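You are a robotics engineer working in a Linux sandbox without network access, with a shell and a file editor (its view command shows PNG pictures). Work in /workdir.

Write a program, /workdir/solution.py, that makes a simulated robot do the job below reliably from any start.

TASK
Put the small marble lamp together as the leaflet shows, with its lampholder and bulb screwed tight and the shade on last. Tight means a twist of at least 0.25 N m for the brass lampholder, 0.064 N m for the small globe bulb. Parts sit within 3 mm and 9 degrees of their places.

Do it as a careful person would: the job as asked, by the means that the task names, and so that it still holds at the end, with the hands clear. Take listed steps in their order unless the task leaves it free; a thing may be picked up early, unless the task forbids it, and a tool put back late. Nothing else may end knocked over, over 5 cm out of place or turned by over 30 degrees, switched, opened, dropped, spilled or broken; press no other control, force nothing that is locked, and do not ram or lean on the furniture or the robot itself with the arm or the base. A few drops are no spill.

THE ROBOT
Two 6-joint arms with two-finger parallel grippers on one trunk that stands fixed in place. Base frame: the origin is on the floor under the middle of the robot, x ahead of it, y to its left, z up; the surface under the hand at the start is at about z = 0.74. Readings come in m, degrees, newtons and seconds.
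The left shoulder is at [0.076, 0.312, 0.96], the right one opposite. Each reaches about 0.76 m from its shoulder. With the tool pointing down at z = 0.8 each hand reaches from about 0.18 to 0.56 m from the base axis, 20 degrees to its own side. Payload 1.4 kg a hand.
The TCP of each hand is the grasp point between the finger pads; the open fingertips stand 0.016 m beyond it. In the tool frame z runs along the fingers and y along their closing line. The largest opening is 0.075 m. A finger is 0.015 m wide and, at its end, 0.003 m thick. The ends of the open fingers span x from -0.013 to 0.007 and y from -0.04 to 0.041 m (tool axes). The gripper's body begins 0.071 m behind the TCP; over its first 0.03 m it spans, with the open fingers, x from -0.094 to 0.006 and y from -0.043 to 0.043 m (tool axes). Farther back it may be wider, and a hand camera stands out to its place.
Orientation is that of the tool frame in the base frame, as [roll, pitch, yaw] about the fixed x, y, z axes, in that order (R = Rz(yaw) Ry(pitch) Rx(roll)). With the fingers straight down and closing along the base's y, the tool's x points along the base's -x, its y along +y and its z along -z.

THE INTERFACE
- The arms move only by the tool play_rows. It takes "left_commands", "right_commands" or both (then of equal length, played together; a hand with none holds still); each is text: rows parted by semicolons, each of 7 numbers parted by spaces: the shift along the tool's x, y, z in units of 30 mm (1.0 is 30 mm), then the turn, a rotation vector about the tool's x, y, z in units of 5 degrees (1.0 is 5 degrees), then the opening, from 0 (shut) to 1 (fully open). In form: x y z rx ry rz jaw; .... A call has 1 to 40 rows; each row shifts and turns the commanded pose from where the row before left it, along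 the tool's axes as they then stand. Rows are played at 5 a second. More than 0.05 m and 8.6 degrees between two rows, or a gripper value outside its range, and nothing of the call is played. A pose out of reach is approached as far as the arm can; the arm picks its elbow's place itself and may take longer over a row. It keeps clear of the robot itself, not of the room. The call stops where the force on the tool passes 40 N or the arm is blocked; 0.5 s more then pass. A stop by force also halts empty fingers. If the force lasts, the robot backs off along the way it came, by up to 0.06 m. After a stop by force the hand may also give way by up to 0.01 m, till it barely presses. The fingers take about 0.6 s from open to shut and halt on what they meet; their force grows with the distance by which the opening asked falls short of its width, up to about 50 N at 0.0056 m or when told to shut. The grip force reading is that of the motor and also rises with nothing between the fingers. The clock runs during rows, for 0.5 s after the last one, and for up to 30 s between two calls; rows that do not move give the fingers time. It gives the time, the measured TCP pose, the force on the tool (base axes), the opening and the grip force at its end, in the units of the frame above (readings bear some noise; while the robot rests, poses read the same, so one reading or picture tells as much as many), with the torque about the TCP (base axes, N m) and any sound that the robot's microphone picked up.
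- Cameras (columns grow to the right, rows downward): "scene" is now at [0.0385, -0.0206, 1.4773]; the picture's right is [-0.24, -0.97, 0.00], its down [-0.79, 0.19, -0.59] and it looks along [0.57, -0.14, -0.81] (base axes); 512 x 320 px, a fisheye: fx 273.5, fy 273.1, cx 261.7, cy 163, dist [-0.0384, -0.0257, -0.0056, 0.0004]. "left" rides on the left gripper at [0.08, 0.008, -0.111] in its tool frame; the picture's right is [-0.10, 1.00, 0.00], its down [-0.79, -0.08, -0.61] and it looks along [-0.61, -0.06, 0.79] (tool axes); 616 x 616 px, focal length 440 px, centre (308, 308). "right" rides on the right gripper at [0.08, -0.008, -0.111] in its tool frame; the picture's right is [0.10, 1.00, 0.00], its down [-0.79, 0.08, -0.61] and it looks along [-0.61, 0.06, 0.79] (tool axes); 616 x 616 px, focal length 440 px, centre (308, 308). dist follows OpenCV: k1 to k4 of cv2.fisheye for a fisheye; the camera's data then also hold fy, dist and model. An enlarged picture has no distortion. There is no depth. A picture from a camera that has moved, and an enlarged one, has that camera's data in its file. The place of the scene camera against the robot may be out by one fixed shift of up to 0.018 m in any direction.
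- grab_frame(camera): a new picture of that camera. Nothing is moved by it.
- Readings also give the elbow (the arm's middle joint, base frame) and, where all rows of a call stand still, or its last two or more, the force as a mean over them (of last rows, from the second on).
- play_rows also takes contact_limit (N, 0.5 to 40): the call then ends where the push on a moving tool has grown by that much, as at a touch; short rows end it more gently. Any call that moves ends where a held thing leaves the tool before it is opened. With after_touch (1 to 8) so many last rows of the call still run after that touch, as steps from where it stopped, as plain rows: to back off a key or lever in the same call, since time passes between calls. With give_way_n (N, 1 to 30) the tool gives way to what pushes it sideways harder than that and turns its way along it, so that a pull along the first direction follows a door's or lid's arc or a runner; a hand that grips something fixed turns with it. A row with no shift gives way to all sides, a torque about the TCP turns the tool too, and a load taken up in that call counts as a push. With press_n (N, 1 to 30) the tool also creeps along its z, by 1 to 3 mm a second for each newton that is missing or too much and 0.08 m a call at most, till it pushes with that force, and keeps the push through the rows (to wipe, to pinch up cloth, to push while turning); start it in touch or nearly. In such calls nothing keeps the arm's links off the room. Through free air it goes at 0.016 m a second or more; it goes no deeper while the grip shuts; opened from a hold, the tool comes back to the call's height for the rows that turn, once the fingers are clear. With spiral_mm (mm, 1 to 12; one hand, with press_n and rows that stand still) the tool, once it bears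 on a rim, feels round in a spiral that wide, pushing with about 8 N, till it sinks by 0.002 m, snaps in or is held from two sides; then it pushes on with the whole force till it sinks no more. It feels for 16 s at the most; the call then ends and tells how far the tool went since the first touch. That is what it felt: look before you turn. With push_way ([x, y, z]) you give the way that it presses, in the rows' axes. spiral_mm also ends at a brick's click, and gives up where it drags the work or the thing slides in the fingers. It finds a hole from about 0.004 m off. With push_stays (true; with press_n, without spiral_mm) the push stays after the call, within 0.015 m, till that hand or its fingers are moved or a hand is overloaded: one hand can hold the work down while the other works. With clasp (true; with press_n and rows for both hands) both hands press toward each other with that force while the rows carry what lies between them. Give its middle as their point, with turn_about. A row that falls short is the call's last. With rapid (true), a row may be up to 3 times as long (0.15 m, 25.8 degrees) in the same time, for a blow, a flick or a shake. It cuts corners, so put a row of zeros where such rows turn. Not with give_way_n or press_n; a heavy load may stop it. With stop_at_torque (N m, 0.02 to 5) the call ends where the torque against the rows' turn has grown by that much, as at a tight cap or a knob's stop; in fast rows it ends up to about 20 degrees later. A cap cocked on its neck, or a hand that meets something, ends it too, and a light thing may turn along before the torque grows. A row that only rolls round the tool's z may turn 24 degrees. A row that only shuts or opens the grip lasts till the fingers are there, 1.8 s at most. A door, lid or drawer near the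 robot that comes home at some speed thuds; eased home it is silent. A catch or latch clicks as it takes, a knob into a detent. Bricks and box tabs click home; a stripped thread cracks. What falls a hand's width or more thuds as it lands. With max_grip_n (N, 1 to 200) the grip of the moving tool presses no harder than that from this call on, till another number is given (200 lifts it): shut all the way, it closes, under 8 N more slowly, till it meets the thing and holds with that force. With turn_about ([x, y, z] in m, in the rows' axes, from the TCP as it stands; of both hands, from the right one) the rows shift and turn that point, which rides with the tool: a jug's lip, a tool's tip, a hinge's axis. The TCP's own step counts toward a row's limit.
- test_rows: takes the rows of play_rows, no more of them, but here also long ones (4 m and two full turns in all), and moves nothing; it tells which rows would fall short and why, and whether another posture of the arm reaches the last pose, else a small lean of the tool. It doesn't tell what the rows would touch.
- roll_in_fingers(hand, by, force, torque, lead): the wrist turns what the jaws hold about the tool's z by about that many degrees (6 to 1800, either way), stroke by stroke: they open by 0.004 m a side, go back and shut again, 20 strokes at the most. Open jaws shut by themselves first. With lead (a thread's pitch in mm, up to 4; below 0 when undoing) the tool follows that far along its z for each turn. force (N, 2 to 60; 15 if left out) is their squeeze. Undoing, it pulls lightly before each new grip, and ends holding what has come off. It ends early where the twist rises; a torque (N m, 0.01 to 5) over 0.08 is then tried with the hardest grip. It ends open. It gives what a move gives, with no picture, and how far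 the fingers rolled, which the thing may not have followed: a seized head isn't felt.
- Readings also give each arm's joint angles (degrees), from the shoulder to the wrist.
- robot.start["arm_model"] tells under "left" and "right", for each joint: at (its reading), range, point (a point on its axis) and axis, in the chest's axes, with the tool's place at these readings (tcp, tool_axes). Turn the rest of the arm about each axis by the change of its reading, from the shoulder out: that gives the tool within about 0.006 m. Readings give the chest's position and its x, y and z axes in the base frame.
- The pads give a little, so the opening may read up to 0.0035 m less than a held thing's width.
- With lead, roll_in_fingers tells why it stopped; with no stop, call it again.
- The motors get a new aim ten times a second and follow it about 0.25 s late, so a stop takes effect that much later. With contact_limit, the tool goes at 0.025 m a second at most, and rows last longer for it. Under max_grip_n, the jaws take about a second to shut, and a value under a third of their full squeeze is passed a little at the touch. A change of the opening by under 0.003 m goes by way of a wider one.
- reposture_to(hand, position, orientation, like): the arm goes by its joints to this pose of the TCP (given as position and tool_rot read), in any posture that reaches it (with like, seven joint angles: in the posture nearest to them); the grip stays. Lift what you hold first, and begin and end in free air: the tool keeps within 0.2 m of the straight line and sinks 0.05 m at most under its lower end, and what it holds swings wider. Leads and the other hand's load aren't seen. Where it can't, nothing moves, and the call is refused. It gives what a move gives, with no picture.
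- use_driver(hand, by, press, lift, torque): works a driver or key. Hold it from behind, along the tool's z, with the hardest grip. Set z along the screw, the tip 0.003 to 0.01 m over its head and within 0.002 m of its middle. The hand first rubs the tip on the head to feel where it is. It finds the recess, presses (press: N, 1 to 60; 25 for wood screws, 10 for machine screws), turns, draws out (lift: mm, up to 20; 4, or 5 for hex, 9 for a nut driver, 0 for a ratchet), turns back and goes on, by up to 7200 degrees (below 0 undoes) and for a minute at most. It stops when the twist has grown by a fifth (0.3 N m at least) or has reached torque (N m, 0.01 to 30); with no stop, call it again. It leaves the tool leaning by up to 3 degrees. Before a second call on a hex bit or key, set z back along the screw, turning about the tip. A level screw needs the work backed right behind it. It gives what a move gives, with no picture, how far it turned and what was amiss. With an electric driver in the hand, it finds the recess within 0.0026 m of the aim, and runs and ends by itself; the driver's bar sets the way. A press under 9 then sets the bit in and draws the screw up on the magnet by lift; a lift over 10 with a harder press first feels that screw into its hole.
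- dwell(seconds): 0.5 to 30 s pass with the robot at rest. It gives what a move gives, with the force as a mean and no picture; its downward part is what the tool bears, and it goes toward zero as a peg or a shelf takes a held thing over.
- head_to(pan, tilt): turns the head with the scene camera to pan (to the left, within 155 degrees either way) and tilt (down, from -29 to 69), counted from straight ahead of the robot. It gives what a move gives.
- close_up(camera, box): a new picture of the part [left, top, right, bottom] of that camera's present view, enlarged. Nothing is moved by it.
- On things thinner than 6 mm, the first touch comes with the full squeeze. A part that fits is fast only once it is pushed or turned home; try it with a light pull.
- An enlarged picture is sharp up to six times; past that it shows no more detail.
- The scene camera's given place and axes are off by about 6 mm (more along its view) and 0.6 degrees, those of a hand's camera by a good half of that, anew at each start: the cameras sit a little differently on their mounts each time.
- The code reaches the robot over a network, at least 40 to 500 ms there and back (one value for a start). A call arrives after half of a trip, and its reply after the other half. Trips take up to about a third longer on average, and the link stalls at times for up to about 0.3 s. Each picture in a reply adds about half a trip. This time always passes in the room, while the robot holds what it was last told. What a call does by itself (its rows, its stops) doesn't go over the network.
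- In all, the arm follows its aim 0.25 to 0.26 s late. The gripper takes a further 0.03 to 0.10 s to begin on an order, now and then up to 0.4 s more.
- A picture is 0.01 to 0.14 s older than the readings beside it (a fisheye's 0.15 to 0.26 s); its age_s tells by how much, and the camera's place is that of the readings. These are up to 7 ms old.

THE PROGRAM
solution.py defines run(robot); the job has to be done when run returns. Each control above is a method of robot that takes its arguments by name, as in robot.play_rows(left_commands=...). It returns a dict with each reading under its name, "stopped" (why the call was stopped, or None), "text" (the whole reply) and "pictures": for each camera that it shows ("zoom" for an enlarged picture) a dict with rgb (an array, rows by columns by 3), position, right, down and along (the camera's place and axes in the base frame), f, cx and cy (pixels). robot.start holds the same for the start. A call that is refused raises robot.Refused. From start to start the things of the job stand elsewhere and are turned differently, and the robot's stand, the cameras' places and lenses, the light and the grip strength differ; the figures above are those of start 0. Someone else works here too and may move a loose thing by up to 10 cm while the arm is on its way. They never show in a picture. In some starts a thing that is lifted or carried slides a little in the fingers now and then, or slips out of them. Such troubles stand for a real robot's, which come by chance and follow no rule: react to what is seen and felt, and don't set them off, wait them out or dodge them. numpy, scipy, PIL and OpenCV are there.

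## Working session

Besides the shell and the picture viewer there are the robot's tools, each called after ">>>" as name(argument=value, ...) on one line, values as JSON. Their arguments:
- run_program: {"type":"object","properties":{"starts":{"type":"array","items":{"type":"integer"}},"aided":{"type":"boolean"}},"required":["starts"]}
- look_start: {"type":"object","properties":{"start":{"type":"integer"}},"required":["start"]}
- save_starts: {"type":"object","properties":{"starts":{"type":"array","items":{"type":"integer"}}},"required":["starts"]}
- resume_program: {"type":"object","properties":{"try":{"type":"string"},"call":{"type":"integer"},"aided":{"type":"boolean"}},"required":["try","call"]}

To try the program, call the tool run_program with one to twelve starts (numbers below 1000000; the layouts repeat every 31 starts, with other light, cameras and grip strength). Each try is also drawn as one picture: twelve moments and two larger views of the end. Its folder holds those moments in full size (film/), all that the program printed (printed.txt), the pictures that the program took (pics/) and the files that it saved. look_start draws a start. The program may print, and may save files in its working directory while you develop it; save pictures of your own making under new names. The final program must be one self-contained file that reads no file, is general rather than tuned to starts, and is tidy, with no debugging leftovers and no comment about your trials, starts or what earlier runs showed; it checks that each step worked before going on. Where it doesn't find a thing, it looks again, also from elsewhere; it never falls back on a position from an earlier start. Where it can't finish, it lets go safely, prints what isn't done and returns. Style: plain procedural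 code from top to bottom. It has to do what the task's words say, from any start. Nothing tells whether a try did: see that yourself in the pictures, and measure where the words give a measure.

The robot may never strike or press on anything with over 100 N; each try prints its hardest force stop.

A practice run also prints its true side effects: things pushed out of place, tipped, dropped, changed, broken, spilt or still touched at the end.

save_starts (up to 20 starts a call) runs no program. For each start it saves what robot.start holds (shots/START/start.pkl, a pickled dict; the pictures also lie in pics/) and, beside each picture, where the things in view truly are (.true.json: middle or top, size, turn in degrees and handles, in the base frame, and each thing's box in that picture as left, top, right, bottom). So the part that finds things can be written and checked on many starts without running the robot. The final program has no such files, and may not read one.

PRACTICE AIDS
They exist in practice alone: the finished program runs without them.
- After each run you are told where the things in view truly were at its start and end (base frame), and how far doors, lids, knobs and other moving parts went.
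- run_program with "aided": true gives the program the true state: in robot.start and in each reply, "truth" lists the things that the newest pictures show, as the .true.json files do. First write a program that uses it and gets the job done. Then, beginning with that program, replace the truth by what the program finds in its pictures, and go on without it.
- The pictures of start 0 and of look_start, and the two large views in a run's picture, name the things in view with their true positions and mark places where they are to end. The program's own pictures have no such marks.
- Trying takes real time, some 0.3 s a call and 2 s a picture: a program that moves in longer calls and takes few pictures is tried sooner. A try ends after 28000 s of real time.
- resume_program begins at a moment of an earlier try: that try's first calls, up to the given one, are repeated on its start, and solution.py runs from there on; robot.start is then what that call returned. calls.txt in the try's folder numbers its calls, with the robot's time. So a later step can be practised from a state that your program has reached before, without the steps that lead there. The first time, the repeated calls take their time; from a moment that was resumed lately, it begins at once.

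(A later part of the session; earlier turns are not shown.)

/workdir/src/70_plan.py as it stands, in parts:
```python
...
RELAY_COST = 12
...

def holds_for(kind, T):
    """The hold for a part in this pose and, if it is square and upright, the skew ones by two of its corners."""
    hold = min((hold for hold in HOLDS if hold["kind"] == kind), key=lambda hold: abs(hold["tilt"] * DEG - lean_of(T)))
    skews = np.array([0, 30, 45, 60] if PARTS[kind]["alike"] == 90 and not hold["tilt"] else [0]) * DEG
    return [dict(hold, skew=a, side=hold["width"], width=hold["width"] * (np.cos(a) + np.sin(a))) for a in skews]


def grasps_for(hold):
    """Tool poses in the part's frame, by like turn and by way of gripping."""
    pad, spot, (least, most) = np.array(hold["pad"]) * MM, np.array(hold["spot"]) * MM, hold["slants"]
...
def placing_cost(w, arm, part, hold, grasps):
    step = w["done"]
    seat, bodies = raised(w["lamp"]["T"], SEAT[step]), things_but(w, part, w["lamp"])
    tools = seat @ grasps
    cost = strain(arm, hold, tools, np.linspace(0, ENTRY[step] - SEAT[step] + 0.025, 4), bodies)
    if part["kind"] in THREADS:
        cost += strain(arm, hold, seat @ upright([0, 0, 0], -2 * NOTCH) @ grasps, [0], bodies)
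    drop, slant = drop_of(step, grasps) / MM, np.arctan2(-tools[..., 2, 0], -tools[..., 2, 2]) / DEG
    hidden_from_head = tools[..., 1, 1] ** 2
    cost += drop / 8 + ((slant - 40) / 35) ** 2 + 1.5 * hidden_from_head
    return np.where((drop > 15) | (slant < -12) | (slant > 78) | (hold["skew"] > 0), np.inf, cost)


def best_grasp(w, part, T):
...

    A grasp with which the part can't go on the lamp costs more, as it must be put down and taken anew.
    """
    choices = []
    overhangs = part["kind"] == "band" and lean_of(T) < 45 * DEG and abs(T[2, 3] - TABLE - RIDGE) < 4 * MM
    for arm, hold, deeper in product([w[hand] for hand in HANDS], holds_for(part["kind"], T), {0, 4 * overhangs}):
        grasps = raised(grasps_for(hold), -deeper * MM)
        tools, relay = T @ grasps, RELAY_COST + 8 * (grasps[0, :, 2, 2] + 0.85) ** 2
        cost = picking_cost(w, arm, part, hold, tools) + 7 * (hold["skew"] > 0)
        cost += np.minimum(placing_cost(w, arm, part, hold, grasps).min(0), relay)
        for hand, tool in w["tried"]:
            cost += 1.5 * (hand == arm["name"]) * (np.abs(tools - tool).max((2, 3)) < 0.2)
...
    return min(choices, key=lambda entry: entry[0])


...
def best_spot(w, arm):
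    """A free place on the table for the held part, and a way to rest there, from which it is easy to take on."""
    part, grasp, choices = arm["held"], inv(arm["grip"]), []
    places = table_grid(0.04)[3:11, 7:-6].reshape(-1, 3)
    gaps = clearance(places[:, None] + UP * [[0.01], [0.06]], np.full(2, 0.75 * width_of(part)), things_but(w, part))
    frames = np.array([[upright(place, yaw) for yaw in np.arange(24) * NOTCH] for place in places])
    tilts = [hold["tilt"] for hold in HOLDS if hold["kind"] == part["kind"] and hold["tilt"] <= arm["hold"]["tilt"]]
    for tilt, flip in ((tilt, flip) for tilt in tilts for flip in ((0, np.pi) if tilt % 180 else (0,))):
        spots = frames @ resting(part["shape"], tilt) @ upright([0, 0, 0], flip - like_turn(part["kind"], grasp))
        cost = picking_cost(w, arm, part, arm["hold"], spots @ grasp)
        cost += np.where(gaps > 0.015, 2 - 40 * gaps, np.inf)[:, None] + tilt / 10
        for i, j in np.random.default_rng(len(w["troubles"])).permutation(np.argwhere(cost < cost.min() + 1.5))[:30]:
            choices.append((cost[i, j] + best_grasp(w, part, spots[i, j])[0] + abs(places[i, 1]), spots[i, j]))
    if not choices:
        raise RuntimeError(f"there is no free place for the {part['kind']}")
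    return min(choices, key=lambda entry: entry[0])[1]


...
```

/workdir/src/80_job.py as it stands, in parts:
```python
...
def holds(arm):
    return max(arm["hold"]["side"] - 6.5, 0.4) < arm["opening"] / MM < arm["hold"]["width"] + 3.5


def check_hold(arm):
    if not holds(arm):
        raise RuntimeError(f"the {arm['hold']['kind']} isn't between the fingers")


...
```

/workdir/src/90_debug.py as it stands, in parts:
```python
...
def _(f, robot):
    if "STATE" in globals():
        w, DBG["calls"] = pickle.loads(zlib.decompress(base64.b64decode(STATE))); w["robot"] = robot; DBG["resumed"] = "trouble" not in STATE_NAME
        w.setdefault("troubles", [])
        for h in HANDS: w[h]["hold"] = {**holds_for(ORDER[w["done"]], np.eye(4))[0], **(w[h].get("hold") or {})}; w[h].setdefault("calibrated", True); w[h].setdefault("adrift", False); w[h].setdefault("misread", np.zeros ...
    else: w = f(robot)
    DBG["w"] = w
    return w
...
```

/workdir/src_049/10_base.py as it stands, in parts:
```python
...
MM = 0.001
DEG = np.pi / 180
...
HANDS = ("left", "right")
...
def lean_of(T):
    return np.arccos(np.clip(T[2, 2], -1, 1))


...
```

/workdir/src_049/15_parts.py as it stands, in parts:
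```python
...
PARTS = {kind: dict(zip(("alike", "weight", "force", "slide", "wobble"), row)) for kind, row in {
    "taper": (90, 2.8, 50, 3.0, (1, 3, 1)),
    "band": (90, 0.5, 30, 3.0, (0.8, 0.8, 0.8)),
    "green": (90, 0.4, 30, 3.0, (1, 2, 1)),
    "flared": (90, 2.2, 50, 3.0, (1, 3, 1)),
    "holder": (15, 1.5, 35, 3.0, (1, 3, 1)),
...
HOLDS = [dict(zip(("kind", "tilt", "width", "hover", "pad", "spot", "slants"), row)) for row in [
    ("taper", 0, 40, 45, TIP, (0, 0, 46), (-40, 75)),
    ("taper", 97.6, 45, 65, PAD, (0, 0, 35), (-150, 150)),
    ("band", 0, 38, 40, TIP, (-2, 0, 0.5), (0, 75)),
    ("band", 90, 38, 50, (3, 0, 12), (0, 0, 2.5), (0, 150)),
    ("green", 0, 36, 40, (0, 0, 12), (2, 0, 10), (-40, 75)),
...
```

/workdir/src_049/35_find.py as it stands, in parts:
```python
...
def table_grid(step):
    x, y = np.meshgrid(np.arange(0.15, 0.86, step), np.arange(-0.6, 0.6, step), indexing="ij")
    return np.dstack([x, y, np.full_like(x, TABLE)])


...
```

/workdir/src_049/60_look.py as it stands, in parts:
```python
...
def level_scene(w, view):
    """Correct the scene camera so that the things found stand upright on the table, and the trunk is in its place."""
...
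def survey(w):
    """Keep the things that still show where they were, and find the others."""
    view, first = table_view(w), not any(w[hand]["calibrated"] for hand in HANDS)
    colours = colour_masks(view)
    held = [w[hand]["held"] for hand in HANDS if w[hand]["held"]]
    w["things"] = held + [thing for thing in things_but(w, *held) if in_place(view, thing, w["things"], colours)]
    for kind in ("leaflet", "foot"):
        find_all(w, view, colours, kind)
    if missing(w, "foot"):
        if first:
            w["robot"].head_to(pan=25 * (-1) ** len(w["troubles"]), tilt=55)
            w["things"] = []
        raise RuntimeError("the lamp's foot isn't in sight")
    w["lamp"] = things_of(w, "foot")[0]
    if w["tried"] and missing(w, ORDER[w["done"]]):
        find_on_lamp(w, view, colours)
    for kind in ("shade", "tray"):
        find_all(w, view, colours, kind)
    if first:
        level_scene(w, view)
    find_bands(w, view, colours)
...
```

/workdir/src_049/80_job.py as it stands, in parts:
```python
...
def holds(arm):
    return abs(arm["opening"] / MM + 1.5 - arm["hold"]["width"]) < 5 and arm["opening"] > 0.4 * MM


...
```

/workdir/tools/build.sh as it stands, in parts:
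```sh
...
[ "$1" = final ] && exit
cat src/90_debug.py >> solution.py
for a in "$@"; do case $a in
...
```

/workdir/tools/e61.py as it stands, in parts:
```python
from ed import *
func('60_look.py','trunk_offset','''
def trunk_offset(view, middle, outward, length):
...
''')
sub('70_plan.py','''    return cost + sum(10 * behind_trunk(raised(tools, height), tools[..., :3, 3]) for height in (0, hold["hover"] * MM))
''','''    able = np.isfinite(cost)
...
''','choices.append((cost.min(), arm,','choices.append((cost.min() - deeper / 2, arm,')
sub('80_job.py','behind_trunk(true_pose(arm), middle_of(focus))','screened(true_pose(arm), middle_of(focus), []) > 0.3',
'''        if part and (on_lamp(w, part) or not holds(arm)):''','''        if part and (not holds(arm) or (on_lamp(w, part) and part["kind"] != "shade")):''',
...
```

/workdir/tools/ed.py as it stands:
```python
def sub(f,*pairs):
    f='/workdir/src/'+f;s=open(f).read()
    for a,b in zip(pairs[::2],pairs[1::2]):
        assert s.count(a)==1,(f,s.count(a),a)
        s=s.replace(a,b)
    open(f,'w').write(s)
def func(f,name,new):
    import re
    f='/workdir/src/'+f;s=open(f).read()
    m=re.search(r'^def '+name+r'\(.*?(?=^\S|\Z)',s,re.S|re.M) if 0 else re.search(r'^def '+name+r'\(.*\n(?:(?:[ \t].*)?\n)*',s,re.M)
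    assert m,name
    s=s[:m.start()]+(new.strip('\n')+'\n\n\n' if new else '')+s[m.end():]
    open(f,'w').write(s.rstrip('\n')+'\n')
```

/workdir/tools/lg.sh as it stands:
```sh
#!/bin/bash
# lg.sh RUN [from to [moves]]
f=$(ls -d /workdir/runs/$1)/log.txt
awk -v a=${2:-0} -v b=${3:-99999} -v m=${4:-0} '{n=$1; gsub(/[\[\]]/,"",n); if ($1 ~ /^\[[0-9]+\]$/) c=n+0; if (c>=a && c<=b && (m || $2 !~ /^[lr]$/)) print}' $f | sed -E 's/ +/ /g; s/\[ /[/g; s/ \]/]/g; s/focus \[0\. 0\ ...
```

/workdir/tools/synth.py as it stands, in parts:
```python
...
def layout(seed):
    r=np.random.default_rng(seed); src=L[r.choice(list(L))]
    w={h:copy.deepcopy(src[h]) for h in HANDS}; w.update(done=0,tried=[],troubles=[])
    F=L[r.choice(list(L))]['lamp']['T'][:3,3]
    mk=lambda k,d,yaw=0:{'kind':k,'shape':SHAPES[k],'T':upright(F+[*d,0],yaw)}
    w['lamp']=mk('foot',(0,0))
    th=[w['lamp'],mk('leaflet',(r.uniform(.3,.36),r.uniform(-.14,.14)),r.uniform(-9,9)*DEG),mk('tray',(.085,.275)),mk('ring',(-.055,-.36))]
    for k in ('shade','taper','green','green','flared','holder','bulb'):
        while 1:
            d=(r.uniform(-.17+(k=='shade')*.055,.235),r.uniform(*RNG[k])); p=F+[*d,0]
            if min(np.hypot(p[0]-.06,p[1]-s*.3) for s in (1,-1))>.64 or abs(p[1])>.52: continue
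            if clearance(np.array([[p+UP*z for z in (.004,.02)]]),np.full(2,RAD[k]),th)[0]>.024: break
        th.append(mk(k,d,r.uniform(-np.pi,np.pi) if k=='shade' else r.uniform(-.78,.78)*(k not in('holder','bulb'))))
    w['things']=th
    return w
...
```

```bash
cd /workdir/tools; python3 - <<'E'
from ed import *
func('70_plan.py','holds_for','''def holds_for(kind, T):
    """The hold for a part in this pose and, if it is square and upright, the skew ones.

    A skew hold takes the part by two corners, or else turns it on its spot so that its sides come within reach.
    """
    hold = min((hold for hold in HOLDS if hold["kind"] == kind), key=lambda hold: abs(hold["tilt"] * DEG - lean_of(T)))
    skews = np.array([0, 15, -15, 30, -30, 45] if PARTS[kind]["alike"] == 90 and not hold["tilt"] else [0]) * DEG
    return [dict(hold, skew=skew, width=hold["width"] * (np.cos(skew) + abs(np.sin(skew)))) for skew in skews]
''')
sub('70_plan.py','''7 * (hold["skew"] > 0)''','''6 * abs(hold["skew"])''',
'''(hold["skew"] > 0), np.inf''','''(hold["skew"] != 0), np.inf''',
'''    for arm, hold, deeper in product([w[hand] for hand in HANDS], holds_for(part["kind"], T), {0, 4 * overhangs}):
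''','''    for hold, arm, deeper in product(holds_for(part["kind"], T), [w[hand] for hand in HANDS], {0, 4 * overhangs}):
        if hold["skew"] and any(choice[0] < RELAY_COST + 2 for choice in choices):
            break
''',
'''    places = table_grid(0.04)[3:11, 7:-6].reshape(-1, 3)
''','''    places = np.array([place for place in table_grid(0.04)[3:11, 7:-6].reshape(-1, 3) if place[0] > w["brink"]])
''')
sub('80_job.py','''    return max(arm["hold"]["side"] - 6.5, 0.4) < arm["opening"] / MM < arm["hold"]["width"] + 3.5''',
'''    return abs(arm["opening"] / MM + 1.5 - arm["hold"]["width"]) < 5 and arm["opening"] > 0.4 * MM''',
"isn't between the fingers\")","isn't between the fingers as meant\")")
sub('60_look.py','''    if first:
        level_scene(w, view)
    turn_by_marks''','''    if first:
        level_scene(w, view)
        w["brink"] = min(thing["T"][0, 3] for thing in w["things"])  # the table reaches at least this near
    turn_by_marks''')
sub('90_debug.py','''        w.setdefault("troubles", [])''','''        w.setdefault("troubles", []); w.setdefault("brink", w["lamp"]["T"][0, 3] - 0.14)''')
E
sed -i "s/w.update(done=0,tried=\[\],troubles=\[\])/w.update(done=0,tried=[],troubles=[],brink=0)/" synth.py
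sed -n '/^def best_grasp/,/^def best_stroke/p' ../src/70_plan.py; cd ..; tools/build.sh runs/050_start28/state_249_4.pkl
```

```text
def best_grasp(w, part, T):
    """The cheapest way to take the part from this pose: cost, arm, hold and grasp.

    A grasp with which the part can't go on the lamp costs more, as it must be put down and taken anew.
    """
    choices = []
    overhangs = part["kind"] == "band" and lean_of(T) < 45 * DEG and abs(T[2, 3] - TABLE - RIDGE) < 4 * MM
    for hold, arm, deeper in product(holds_for(part["kind"], T), [w[hand] for hand in HANDS], {0, 4 * overhangs}):
        if hold["skew"] and any(choice[0] < RELAY_COST + 2 for choice in choices):
            break
        grasps = raised(grasps_for(hold), -deeper * MM)
        tools, relay = T @ grasps, RELAY_COST + 8 * (grasps[0, :, 2, 2] + 0.85) ** 2
        cost = picking_cost(w, arm, part, hold, tools) + 6 * abs(hold["skew"])
        cost += np.minimum(placing_cost(w, arm, part, hold, grasps).min(0), relay)
        for hand, tool in w["tried"]:
            cost += 1.5 * (hand == arm["name"]) * (np.abs(tools - tool).max((2, 3)) < 0.2)
        choices.append((cost.min() - deeper / 2, arm, hold, grasps[np.unravel_index(cost.argmin(), cost.shape)]))
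    return min(choices, key=lambda entry: entry[0])


def best_yaw(w, arm):
    """How to turn the held part on the lamp; None if the arm can't put it there as it is held."""
    turns = like_turns(arm["held"]["kind"])
    cost = placing_cost(w, arm, arm["held"], arm["hold"], spun([inv(arm["grip"])], turns))[:, 0]
    return turns[cost.argmin()] if cost.min() < RELAY_COST + 2 else None


def best_spot(w, arm):
    """A free place on the table for the held part, and a way to rest there, from which it is easy to take on."""
    part, grasp, choices = arm["held"], inv(arm["grip"]), []
    places = np.array([place for place in table_grid(0.04)[3:11, 7:-6].reshape(-1, 3) if place[0] > w["brink"]])
    gaps = clearance(places[:, None] + UP * [[0.01], [0.06]], np.full(2, 0.75 * width_of(part)), things_but(w, part))
    frames = np.array([[upright(place, yaw) for yaw in np.arange(24) * NOTCH] for place in places])
    tilts = [hold["tilt"] for hold in HOLDS if hold["kind"] == part["kind"] and hold["tilt"] <= arm["hold"]["tilt"]]
    for tilt, flip in ((tilt, flip) for tilt in tilts for flip in ((0, np.pi) if tilt % 180 else (0,))):
        spots = frames @ resting(part["shape"], tilt) @ upright([0, 0, 0], flip - like_turn(part["kind"], grasp))
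        cost = picking_cost(w, arm, part, arm["hold"], spots @ grasp)
        cost += np.where(gaps > 0.015, 2 - 40 * gaps, np.inf)[:, None] + tilt / 10
        for i, j in np.random.default_rng(len(w["troubles"])).permutation(np.argwhere(cost < cost.min() + 1.5))[:30]:
            choices.append((cost[i, j] + best_grasp(w, part, spots[i, j])[0] + abs(places[i, 1]), spots[i, j]))
    if not choices:
        raise RuntimeError(f"there is no free place for the {part['kind']}")
    return min(choices, key=lambda entry: entry[0])[1]


def best_stroke(w, arm, yaw):
```

>>> resume_program(try="050_start28", call=249, aided=true)

```text
start 28: the program ran to its end; ended at 1431 s after 628 calls; force stops 0; side effects: none; picture: runs/052_start28/film.png
truly, at the start (base frame, m): tall marble taper middle [0.387, 0.384, 0.77], turned 132.0 degrees; brass band middle [0.59, 0.315, 0.757], turned -90.0 degrees; brass band middle [0.59, 0.245, 0.757], turned -90.0 degrees; brass band middle [0.59, 0.175, 0.757], turned -90.0 degrees; green marble block middle [0.462, 0.136, 0.747], turned 0.0 degrees; green marble block middle [0.625, -0.054, 0.747], turned 85.0 degrees; flared marble block middle [0.51, -0.171, 0.765], turned -65.0 degrees; small linen lampshade middle [0.6, -0.386, 0.785], turned 25.0 degrees; brass lampholder middle [0.353, -0.2, 0.759], turned 97.0 degrees; small globe bulb middle [0.342, -0.347, 0.772], turned -166.0 degrees; marble lamp foot middle [0.505, -0.03, 0.835], turned -90.0 degrees
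truly, at the end (base frame, m): tall marble taper middle [0.505, -0.031, 0.794], turned 89.0 degrees; brass band middle [0.505, -0.031, 0.826], turned 179.0 degrees; brass band middle [0.505, -0.031, 0.845], turned 179.0 degrees; brass band middle [0.506, -0.031, 0.864], turned 179.0 degrees; green marble block middle [0.506, -0.031, 0.836], turned 89.0 degrees; green marble block middle [0.505, -0.03, 0.855], turned 89.0 degrees; flared marble block middle [0.505, -0.03, 0.892], turned -91.0 degrees; small linen lampshade middle [0.506, -0.029, 0.978], turned 149.0 degrees; brass lampholder middle [0.505, -0.031, 0.936], turned 156.0 degrees; small globe bulb middle [0.505, -0.031, 0.971], turned -42.0 degrees
After 4 of 10 parts: the right arm stopped: stopped in row 1 (right hand): the held thing left the tool; the commanded pose is now the measured one.
After 7 of 10 parts: the right arm stopped: stopped in row 1 (right hand): the held thing left the tool; the commanded pose is now the measured one.
The holder is tight: 0.49 N m, against 0.07 N m running free.
The bulb is tight: 0.32 N m, against 0.05 N m running free.
The lamp is put together.
```

```bash
cd /workdir; tools/lg.sh 052_start28 249 320 1 | grep -v "^\[[0-9]*\] \(leaflet\|foot\|shade\|tray\|ring\|spokes\|bulb\|holder\|flared\|band\) " | cut -c1-230; grep -n "TROUBLE\|MOVED\|real" runs/052_start28/log.txt | cut -c1-250
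```

```text
[249] ==== step 4 green
[250] l t418 n38 true [172.1 561.3 980.3] yaw 49.7 lag [2. 1.4 0.2 -0.3 -0.3 -0.3] F [0.4 0.4 0.1] T [-0.12 0.04 -0.04] Tz -0.05 o 60.0 g 0.0 
[251] r t427 n37 true [620.9 -55.6 801.] yaw 24.1 lag [1.8 -0.2 1.9 0.1 -0.3 -0.1] F [0.1 -0.1 0.2] T [0.01 0.04 0.01] Tz 0.0 o 71.3 g 0.0 
[252] look right green True [green 0.83/152] tool [-0.2 0.1 2.2 0. 0. 0.] focus [0.4 -0.1 -0. 0.3] TRUE yaw 85.0 tilt 0 z [0.74 0.754] diff [-0.4 0.9 -0.]
[253] r t430 n2 true [618.8 -54.8 786.1] yaw 24.5 lag [1.2 0.5 3.8 0.2 -0.2 -0.1] F [-0.5 -0.2 0.9] T [0. 0.03 -0.02] Tz 0.0 o 71.3 g 0.0 
[254] r t431 n1 true [619.1 -55.1 784.2] yaw 24.4 lag [1. 0.9 3.7 0.3 -0.2 -0.2] F [-0.6 -0.2 0.9] T [0.01 0.03 -0.04] Tz -0.04 o 71.3 g 0.2 
[255] r t432 n1 true [618.3 -54.6 772.9] yaw 24.7 lag [0. 1.7 4.4 0. -0.2 -0.] F [-1.1 0. 1.3] T [-0.08 -0.02 -0.07] Tz 0.04 o 71.3 g 0.0 
[256] r t433 n1 true [618.5 -55.8 760.6] yaw 24.5 lag [-0.4 1. 3.3 -0.1 -0. -0.1] F [-1.1 -0.1 1.2] T [-0.06 -0.02 -0.06] Tz 0.0 o 71.3 g 0.0 
[257] look right green True [green 0.92/111] tool [-0.6 0.3 0.3 0.1 -0.2 0.] focus [0.9 -0.5 -0. -0.2] TRUE yaw 85.0 tilt 0 z [0.74 0.754] diff [0.5 0.4 -0.]
[258] r t435 n1 true [620.7 -55.4 760.1] yaw 24.5 lag [-0.1 1.6 4.3 -0.1 -0.3 0.1] F [-1.2 0.1 1.3] T [-0.11 -0.05 -0.07] Tz 0.01 o 71.3 g 0.1 
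[259] r t436 n1 true [620.4 -55.9 757.9] yaw 24.6 lag [0. 1.7 3. -0.2 -0.5 0.3] F [-0.7 0.2 0.8] T [-0.09 -0.08 -0.02] Tz 0.02 o 71.3 g 0.0 
[260] r t437 n1 true [620. -56.3 757.6] yaw 24.2 lag [-0.3 1.3 1.8 0. -0.3 0.1] F [-0.5 0.2 0.5] T [-0.06 -0.07 -0.05] Tz 0.0 o 71.3 g 0.1 
[261] r t438 n1 true [620.2 -55.8 758.3] yaw 24.3 lag [-0.3 1.6 1.4 0. -0.2 0.] F [-0.3 0.3 0.3] T [-0.05 -0.05 -0.06] Tz -0.03 o 71.3 g 0.2 
[262] !! play_rows stopped in row 1 right hand: the held thing left the tool; the commanded pose is now the measured one stopped in row 1 right hand: the held thing left the tool; the commanded pose is now the measured one
[262] r t441 n2 true [622. -56.1 759.7] yaw 24.3 lag [0. 0. 0. 0. 0. 0.] F [-0. 0. 0.] T [-0. 0. -0.] Tz -0.05 o 35.5 g 27.7 {max_grip_n: 30}
[262] TROUBLE the right arm stopped: stopped in row 1 right hand: the held thing left the tool; the commanded pose is now the measured one [fit_part take close_on set_jaw move]
[263] r t442 n2 true [621. -54.9 758.2] yaw 24.4 lag [-1.1 1.2 -1.5 0. -0.1 0.1] F [0.2 0.5 -0.6] T [-0.02 -0.08 -0.04] Tz -0.02 o 57.5 g 0.1 
[264] r t444 n3 true [620.5 -54.6 788.5] yaw 24.5 lag [-1.6 1.5 -7.9 -0.1 0.2 0.2] F [1.6 1.1 -2.3] T [-0.04 -0.04 -0.03] Tz 0.02 o 57.5 g 0.0 
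[265] r t452 n34 true [171.4 -560.4 976.6] yaw -49.8 lag [0.9 -0.2 -2.7 0.1 -0.1 0.2] F [0.5 -0.4 -1.8] T [-0.03 -0. 0.02] Tz 0.01 o 57.5 g 0.1 
[266] r t454 n4 true [171.8 -560.9 976.2] yaw -49.9 lag [1.3 -0.7 -3. 0.2 -0.2 0.1] F [0.4 -0.7 -2.] T [0.01 -0.04 0.02] Tz 0.04 o 57.5 g 0.0 
[267] r t456 n4 true [168.4 -560.1 976.4] yaw -49.8 lag [-2.1 0. -2.8 -0.3 0.3 0.2] F [-0.6 -0.4 -1.9] T [-0.11 -0.11 0.07] Tz 0.01 o 57.5 g 0.0 
[268] ** MOVED green marble block [0.614 -0.059 0.747] 114.0 0
[276] survey [7.6 4.1 -6.4 0.5 0.1 -0.]
[276] green [612.5 -57.9 740.] yaw 24.6 lean 0.0 0.71 TRUE yaw 114.0 tilt 0 z [0.74 0.754] diff [-1.5 1.1 -0.]
[276] ==== step 4 green
[277] r t473 n38 true [609.7 -60.3 807.1] yaw 24.5 lag [1.5 -0.6 7.4 0.3 -0.7 -0.1] F [-0.9 -0.7 1.7] T [0.07 -0.05 0.01] Tz -0.01 o 57.5 g 0.1 
[278] look right green True [green 0.89/130] tool [0.2 0.1 0.1 -0. 0. 0.] focus [-0.2 -0.1 -0. -0.5] TRUE yaw 114.0 tilt 0 z [0.74 0.754] diff [-1.7 1. -0.]
[279] askew False [612.3 -58. 740.] yaw 24.1 lean 0.0 TRUE yaw 114.0 tilt 0 z [0.74 0.754] diff [-1.7 1. -0.]
[280] look right green True [green 0.88/130] tool [0. 0. -0.1 -0. -0. 0.] focus [0. -0. 0. 0.] TRUE yaw 114.0 tilt 0 z [0.74 0.754] diff [-1.7 0.9 0.]
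[281] r t476 n2 true [608.4 -60. 784.7] yaw 24.5 lag [2.1 -0.5 7.3 0.2 -0.7 0.2] F [-0.8 -0.8 1.7] T [0.05 -0.01 0.09] Tz 0.02 o 57.5 g 0.0 
[282] r t477 n1 true [608. -60.6 770.1] yaw 24.1 lag [2.1 -1. 4.6 0.2 -0.4 0.1] F [-0.4 -0.7 1.1] T [0.07 0.05 0.07] Tz 0.02 o 57.5 g 0.0 
[283] r t478 n1 true [607. -60.1 762.5] yaw 24.0 lag [1.3 -0.8 4.7 0.2 -0. -0.] F [-0.8 -0.8 1.5] T [0.06 0.07 0.05] Tz -0.01 o 57.5 g 0.0 
[284] look right green True [green 0.89/93] tool [-0.1 -0. 0.1 0.1 -0.1 0.] focus [0.2 -0. -0. -0.1] TRUE yaw 114.0 tilt 0 z [0.74 0.754] diff [-1.5 0.9 0.]
[285] r t480 n1 true [607.4 -59.3 758.1] yaw 24.1 lag [0.5 0. 3. 0.4 -0.3 0.1] F [-0.3 -0.5 0.7] T [0.1 -0.03 0.06] Tz 0.03 o 57.5 g 0.1 
[286] r t481 n1 true [607.7 -60.2 759.6] yaw 24.0 lag [0.4 -0.1 2.9 0.2 0. 0.1] F [-0.5 -0.5 0.9] T [0.07 0.03 0.06] Tz 0.03 o 57.5 g 0.1 
[287] r t484 n2 true [607.7 -60.2 759.5] yaw 24.0 lag [0.4 -0.1 2.8 0.2 0. 0.1] F [-0.5 -0.5 0.9] T [0.07 0.03 0.06] Tz -0.02 o 35.0 g 27.7 {max_grip_n: 30}
[288] r t485 n3 true [606.4 -61.5 794.1] yaw 23.9 lag [-1.3 -1.3 -5.3 -0. 0.3 -0.1] F [0.8 0.2 -1.4] T [0.06 -0.05 -0.01] Tz 0.04 o 35.0 g 27.6 
[289] r t493 n29 true [497.6 -31.1 976.1] yaw 0.2 lag [-0.9 -1.2 3.7 0.2 -0.4 0.1] F [-0.4 -0.4 0.8] T [0.07 -0.06 0.06] Tz -0.01 o 35.0 g 27.4 
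[291] look right foot True [foot 0.81/149 0.76/193 green 0.92/114 0.90/21] tool [0. 0.4 -0.3 0.1 -0.1 -0.1] focus [0. -0. 0. 0.] TRUE yaw -90.0 tilt 0 z [0.74 0.931] diff [-1.2 0. -0.]
[291] held [503.7 -30.5 955.7] yaw -0.0 lean 0.3 in hand [-0.4 0.2 1.1 0.3 0.7 -0.1] to lamp [-0. -0.5 215.8] TRUE yaw 90.0 tilt 0 z [0.955 0.969] diff [-0.2 -0.5 0.7]
[292] r t495 n2 true [499. -28.9 960.3] yaw 0.1 lag [0.5 0.1 5.9 0.3 -0.3 -0.] F [-0.7 -0.4 1.6] T [0.02 0.12 -0.01] Tz 0.0 o 35.0 g 27.9 
[293] r t497 n1 true [496.8 -30.8 952.7] yaw 0.1 lag [-0.5 -0.5 0.2 -0.1 0.5 -0.1] F [-0.3 -0.2 0.3] T [0.02 0.12 -0.03] Tz 0.01 o 35.0 g 28.2 
[294] r t498 n1 true [497.2 -30.1 955.8] yaw 0.2 lag [-0.7 -0.2 -0.4 -0.2 0.4 -0.1] F [-0.3 -0. 0.2] T [-0.02 0.07 -0.05] Tz 0.0 o 35.0 g 27.9 
[295] r t499 n1 true [497.6 -30.7 956.8] yaw 0.1 lag [-0.6 -0.6 -1. -0.2 0.4 -0.2] F [-0.2 -0. 0.] T [-0.04 0.05 -0.06] Tz -0.01 o 35.0 g 27.5 
[296] r t500 n1 true [497.6 -30.6 956.6] yaw 0.1 lag [-0.6 -0.8 -1.8 -0.3 0.5 -0.2] F [-0.1 -0. -0.2] T [-0.02 0.06 -0.05] Tz -0.03 o 35.0 g 27.8 
[297] r t501 n1 true [497.9 -29.7 957.9] yaw 0.1 lag [-0.3 -0. -1.2 -0.2 0.3 -0.3] F [-0.2 0.2 -0.1] T [-0.05 0.03 -0.08] Tz -0.03 o 35.0 g 27.7 
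[299] look right foot True [foot 0.87/190 0.72/220 green 0.93/113 0.82/17] tool [-0.5 0.4 -0.5 0. -0.1 0.1] focus [0. -0. 0. 0.] TRUE yaw -90.0 tilt 0 z [0.74 0.931] diff [-1.2 0. -0.]
[299] held [503.8 -29.5 937.3] yaw -0.1 lean 0.2 in hand [-0.2 -0.4 0.1 0.2 0. 0.1] to lamp [0. 0.5 197.3] TRUE yaw 90.0 tilt 1 z [0.936 0.951] diff [-0.2 -0.5 0.3]
[300] r t504 n1 true [497.9 -29.6 956.] yaw 0.5 lag [0.2 -0. 1.4 -0.1 0.2 -0.1] F [-0.3 -0.2 0.5] T [-0.02 0.1 -0.03] Tz -0.02 o 35.0 g 27.3 
[301] r t505 n1 true [497.1 -29.7 950.2] yaw 0.6 lag [-0.3 -0. -0.5 -0.2 0.3 0.1] F [-0.2 0. 0.1] T [-0.03 0.05 -0.02] Tz -0.02 o 35.0 g 27.6 
[302] r t506 n1 true [497.6 -29.9 947.3] yaw 0.6 lag [0. -0.2 0.7 -0.2 0.2 0.1] F [-0.1 -0.2 0.3] T [0. 0.07 0.02] Tz -0.02 o 35.0 g 27.7 
[303] r t507 n1 true [497.3 -30.1 943.8] yaw 0.3 lag [-0.1 -0.5 1.2 -0. 0.2 -0.1] F [-0.3 -0.3 0.5] T [0.02 0.07 -0.01] Tz 0.03 o 35.0 g 27.9 
[304] r t508 n1 true [497.6 -29.8 943.3] yaw 0.4 lag [0.1 -0.4 2. 0.1 0.2 -0.1] F [-0.3 -0.3 0.7] T [0.03 0.1 -0.01] Tz -0.01 o 35.0 g 27.6 
[305] r t510 n1 true [498.8 -29.6 938.] yaw 0.3 lag [1.2 -0.2 3.6 0.1 -0. -0.2] F [-0.4 -0.4 1.1] T [0.01 0.14 -0.03] Tz -0.01 o 35.0 g 27.6 
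[306] r t511 n1 true [498.3 -29.7 930.8] yaw 0.3 lag [0.8 -0.3 3.4 -0. -0.1 -0.1] F [-0.4 -0.3 1.] T [-0.02 0.08 -0.03] Tz -0.01 o 35.0 g 27.9 
[307] r t512 n1 true [498.7 -30.5 926.1] yaw 0.2 lag [1.1 -1.1 5.7 -0.2 -0.2 -0.2] F [-0.8 -0.5 1.8] T [-0.03 0.12 -0.05] Tz -0.03 o 35.0 g 27.6 
[308] r t513 n1 true [498.4 -30.1 922.3] yaw 0.3 lag [0.8 -0.6 7.4 -0.1 -0.4 -0.2] F [-1.1 -0.5 2.2] T [-0.05 0.09 -0.05] Tz 0.03 o 35.0 g 27.6 
[309] r t514 n1 true [498.6 -29.7 920.1] yaw 0.3 lag [1. -0.2 7. -0. -0.4 -0.2] F [-1. -0.4 2.] T [-0.05 0.09 -0.07] Tz -0.03 o 35.0 g 27.6 
[310] r t516 n2 true [498.7 -30.1 903.8] yaw 0.2 lag [1. -0.6 6.6 -0.1 -0.4 -0.3] F [-1. -0.4 2.] T [-0.05 0.07 -0.07] Tz 0.01 o 35.0 g 27.8 
[311] r t517 n2 true [498. -29.1 888.4] yaw 0.4 lag [0.3 0.3 7.1 -0.1 -0.5 -0.1] F [-1.3 -0.3 2.2] T [-0.06 0.01 -0.07] Tz 0.03 o 35.0 g 27.7 
[312] r t518 n1 true [498.5 -30.3 872.4] yaw 0.2 lag [0.8 -0.8 6. 0. -0.6 -0.3] F [-0.9 -0.5 1.8] T [0.01 -0.02 -0.03] Tz -0.02 o 35.0 g 27.5 
[313] r t519 n1 true [499.1 -30.1 869.9] yaw 0.2 lag [1.4 -0.6 7.4 0. -0.5 -0.3] F [-1.1 -0.7 2.3] T [0.01 0.07 -0.04] Tz -0.03 o 35.0 g 27.6 
[314] r t520 n1 true [498.9 -30. 868.] yaw 0.3 lag [1.1 -0.5 8.9 0. -0.6 -0.2] F [-1.4 -0.8 2.7] T [0.01 0.05 -0.02] Tz -0.05 o 35.0 g 27.6 
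[315] r t522 n1 true [499. -31. 868.4] yaw 0.3 lag [0.1 -1. 0.3 -0.1 0.1 -0.1] F [-0. -0.3 0.2] T [0.02 0.05 0.01] Tz -0.02 o 35.0 g 27.3 
[316] r t523 n2 true [498.9 -31.4 869.6] yaw 0.2 lag [-0.1 -0.4 1.2 -0.2 0.2 -0.1] F [-0.4 -0.2 0.6] T [-0.03 0.08 -0.04] Tz -0.02 o 58.4 g 0.0 
[317] r t526 n7 true [499. -31.9 964.1] yaw 0.3 lag [-0.1 -0.8 0.2 0.1 -0.1 -0.] F [0.1 -0.3 -0.1] T [0.07 -0.03 0.05] Tz 0.0 o 58.4 g 0.0 
[319] look right green True [green 0.93/71 0.85/40] tool [-0.4 1.1 0.3 -0.1 -0. 0.] focus [-0.1 0.1 0.4 0.1] TRUE yaw 90.0 tilt 0 z [0.848 0.862] diff [-1.3 0.1 0.3]
[319] ==== step 5 band
[320] r t536 n37 true [171.4 -561.4 979.3] yaw -49.9 lag [0.9 -0.3 -0.7 0.1 0.1 0.1] F [0.5 -0.1 -0.4] T [0.01 0.08 -0.01] Tz -0.01 o 58.4 g 0.1 
16:[262] TROUBLE the right arm stopped: stopped in row 1 (right hand): the held thing left the tool; the commanded pose is now the measured one ['fit_part', 'take', 'close_on', 'set_jaw', 'move']
22:[268]    ** MOVED green marble block [0.614, -0.059, 0.747] 114.0 0
212:[450] TROUBLE the right arm stopped: stopped in row 1 (right hand): the held thing left the tool; the commanded pose is now the measured one ['assemble', 'fit_part', 'screw_in', 'grip_anew', 'set_jaw', 'move']
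642:[877] real 1829 cpu 32 routes 3
```

```bash
cd /workdir; tools/lg.sh 052_start28 438 480 1 | grep -v "^\[[0-9]*\] \(leaflet\|foot\|shade\|tray\|ring\|spokes\|bulb\|flared\|band\) " | cut -c1-230
```

```text
[438] r t718 n1 true [501.9 -36.9 961.] yaw 75.2 lag [0.7 -0.3 7.4 0.2 -0.1 -0.1] F [-0.9 -1.1 2.] T [-0.15 0.07 0.05] Tz 0.01 o 39.6 g 34.6 
[440] look right foot True [foot 0.86/172 0.71/440 holder 0.92/221 0.79/119] tool [0.5 -0.7 -0.7 0.1 0. -0.] focus [0. -0. 0. 0.] TRUE yaw -90.0 tilt 0 z [0.74 0.931] diff [-1.2 0. -0.]
[440] held [504.2 -30.5 921.8] yaw 135.1 lean 0.3 in hand [-0.2 0.1 -0.6 0. 0.5 -0.1] to lamp [0.4 -0.6 181.8] TRUE yaw -128.0 tilt 0 z [0.922 0.96] diff [-0.9 -0.5 -0.2]
[441] r t721 n1 true [500.7 -36.5 961.] yaw 60.8 lag [0.5 -0.1 0.4 -0.3 0. 0.6] F [0. -0.7 0.3] T [-0.07 0.1 0.22] Tz 0.09 o 39.6 g 34.3 
[442] r t722 n1 true [498.8 -34.8 961.2] yaw 45.6 lag [0.2 0.5 0.7 -0.3 0.2 0.4] F [-0.2 -0.3 0.4] T [-0.09 0.09 0.1] Tz 0.07 o 39.6 g 33.8 
[443] r t724 n1 true [498. -34.4 961.1] yaw 30.3 lag [0.6 -0.6 0.7 -0.3 0.2 0.2] F [-0.1 -0.5 0.5] T [-0.02 0.13 0.09] Tz 0.07 o 39.6 g 35.0 
[444] r t725 n1 true [496.5 -31.9 961.1] yaw 15.9 lag [-0.2 0.1 0.9 -0.1 -0.2 0.7] F [0.1 -0.5 0.2] T [0.05 0. 0.19] Tz 0.08 o 39.6 g 34.0 
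[445] r t726 n1 true [496.5 -30.3 961.3] yaw 0.6 lag [0.2 -0.1 1.2 -0. -0.2 0.5] F [0.2 -0.4 0.2] T [0.05 -0.02 0.17] Tz 0.04 o 39.6 g 34.7 
[446] r t728 n1 true [496.5 -28.6 961.1] yaw -14.7 lag [-0. -0.3 1. -0. 0.2 0.1] F [-0. -0.4 0.3] T [0.06 0.06 0.08] Tz 0.04 o 39.6 g 34.6 
[447] r t729 n2 true [496.2 -28.7 961.8] yaw -15.0 lag [-0.2 -0.1 0.9 0.2 0.1 -0.1] F [-0.3 -0.2 0.3] T [0.04 0.08 -0.04] Tz 0.04 o 60.3 g 0.1 
[448] r t733 n14 true [501.7 -37.3 963.4] yaw 74.9 lag [-0.3 -0.2 3.3 0.3 -0.5 -0.3] F [-0.5 0.1 0.6] T [0.03 -0.12 -0.18] Tz -0.01 o 60.3 g 0.1 
[449] r t734 n1 true [502.3 -37.1 960.5] yaw 75.4 lag [-0. -0.1 3.8 0.1 -0.5 -0.1] F [-0.6 -0.2 0.8] T [-0.06 -0.07 -0.06] Tz 0.02 o 60.3 g 0.0 
[450] !! play_rows stopped in row 1 right hand: the held thing left the tool; the commanded pose is now the measured one stopped in row 1 right hand: the held thing left the tool; the commanded pose is now the measured one
[450] r t736 n2 true [502.5 -35.6 960.9] yaw 75.9 lag [0. -0. 0. 0. 0. 0.] F [-0. 0. -0.] T [-0. 0. 0.] Tz -0.05 o 40.1 g 33.7 {max_grip_n: 35}
[450] screwed 6 median 0.07 last [0.09 0.07 0.07 0.08 0.04 0.04]
[450] TROUBLE the right arm stopped: stopped in row 1 right hand: the held thing left the tool; the commanded pose is now the measured one [assemble fit_part screw_in grip_anew set_jaw move]
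[451] r t738 n2 true [503. -35.8 961.4] yaw 75.7 lag [0.5 -0.3 0.5 0.2 -0. -0.2] F [0.1 -0. 0.1] T [0.06 0. -0.05] Tz 0.01 o 61.9 g 0.1 
[452] r t739 n3 true [502.6 -36.3 996.5] yaw 75.7 lag [0. -0.8 1.3 0.3 -0.2 -0.2] F [-0. -0.1 0.2] T [0.08 -0.04 -0.09] Tz -0.03 o 61.9 g 0.2 
[453] r t747 n36 true [166.4 -556.6 979.4] yaw -50.4 lag [-3.6 3.4 -0.6 0.1 -0. -0.4] F [-1.5 0.5 -0.2] T [-0.11 -0.27 0.01] Tz 0.0 o 61.9 g 0.0 
[454] r t749 n4 true [167.4 -557.9 979.8] yaw -50.4 lag [-2.6 2.1 -0.2 0.1 -0.1 -0.4] F [-1.3 0.2 -0.] T [-0.05 -0.24 0.01] Tz -0.01 o 61.9 g 0.0 
[455] r t751 n4 true [165.2 -558.1 978.8] yaw -50.4 lag [-4.8 1.8 -1.2 -0.2 -0.1 -0.4] F [-2.5 -0.1 -0.8] T [-0.1 -0.44 0.08] Tz 0.04 o 61.9 g 0.1 
[464] survey [7.6 4.1 -6.4 0.5 0.1 -0.]
[464] holder [503.6 -30.3 922.6] yaw 45.2 lean 0.2 0.89 TRUE yaw 141.0 tilt 0 z [0.921 0.959] diff [-1.4 -0.3 1.6]
[464] ==== step 7 holder
[465] r t767 n38 true [496.7 -35.8 1007.6] yaw 0.0 lag [-0.1 -5.5 2.4 -0.2 -0.4 -0.2] F [0. -1.5 0.4] T [0.18 -0.07 0.19] Tz -0.03 o 64.0 g 0.1 
[466] look right holder True [holder 0.94/260] tool [0.4 -0.2 -0. 0. -0. -0.] focus [-0.1 0. 0.2 -0.] TRUE yaw 141.0 tilt 0 z [0.921 0.959] diff [-1.4 -0.2 1.7]
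[467] r t769 n2 true [498.5 -30.6 992.2] yaw 0.2 lag [1.8 -5.9 4.2 0.2 -0.3 -0.2] F [0.4 -2.1 0.7] T [0.29 0.06 0.29] Tz -0.02 o 64.0 g 0.1 
[468] r t770 n1 true [496.5 -28.3 990.6] yaw 0.3 lag [1.5 -3.9 4.4 0.1 -0.4 -0.1] F [0.2 -1.5 0.8] T [0.19 0.06 0.21] Tz 0.01 o 64.0 g 0.1 
[469] r t771 n1 true [495.7 -28.7 976.8] yaw 0.3 lag [0.6 -3.1 2.5 -0. -0.2 -0.1] F [-0. -1.1 0.6] T [0.13 0.04 0.13] Tz -0.03 o 64.0 g 0.1 
[470] r t772 n1 true [497.2 -28.7 967.] yaw 0.2 lag [1.5 -2.1 3.8 -0. -0.3 -0.1] F [-0. -0.9 0.8] T [0.09 0.09 0.1] Tz 0.0 o 64.0 g 0.0 
[471] r t774 n1 true [497. -29.2 965.9] yaw 0.2 lag [1.7 -1.7 3.9 -0. -0.3 -0.1] F [-0. -0.8 0.9] T [0.06 0.1 0.1] Tz -0.05 o 64.0 g 0.1 
[472] look right holder True [holder 0.90/248] tool [-1.1 0.8 -0.5 0. 0. -0.1] focus [-0.1 -0. -0.5 -0.] TRUE yaw 141.0 tilt 0 z [0.921 0.959] diff [-1.5 -0.3 1.2]
[473] r t775 n1 true [496. -30.5 960.7] yaw 0.3 lag [1. -1.9 1.7 -0.2 -0.2 0.] F [0.1 -0.6 0.4] T [0.04 0.03 0.1] Tz -0.05 o 64.0 g 0.1 
[474] r t777 n1 true [495.9 -30.1 960.3] yaw 0.3 lag [0.2 -1.7 -0.6 -0.2 0.1 0.1] F [0.4 -0.5 -0.2] T [0.04 -0.02 0.11] Tz 0.03 o 64.0 g 0.1 
[475] r t778 n1 true [496.5 -30.9 961.3] yaw 0.2 lag [0.2 -2.4 -1.4 -0.2 0.2 0.1] F [0.5 -0.7 -0.3] T [0.1 0.02 0.15] Tz -0.02 o 64.0 g 0.0 
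[476] r t779 n1 true [496.5 -30.3 961.9] yaw 0.1 lag [0.1 -2.2 -1.9 -0.3 0.1 0.] F [0.5 -0.5 -0.5] T [0.07 -0.03 0.11] Tz 0.0 o 64.0 g 0.0 
[477] r t780 n1 true [497.3 -31.2 962.6] yaw 0.2 lag [0.8 -3.1 -1.6 -0.4 0.1 0.1] F [0.8 -0.8 -0.5] T [0.1 -0. 0.17] Tz -0.03 o 64.0 g 0.1 
[478] r t781 n1 true [497. -29.9 963.] yaw 0.2 lag [0.8 -2.3 -1.3 -0.4 0.1 0.1] F [0.7 -0.6 -0.4] T [0.05 0.02 0.14] Tz 0.05 o 64.0 g 0.0 
[479] r t783 n2 true [495.9 -30.1 963.3] yaw 0.1 lag [-0.3 -2.5 -1. -0.3 0.2 0.] F [0.2 -0.6 -0.1] T [0.06 0. 0.1] Tz -0.02 o 42.2 g 32.5 {max_grip_n: 35}
```

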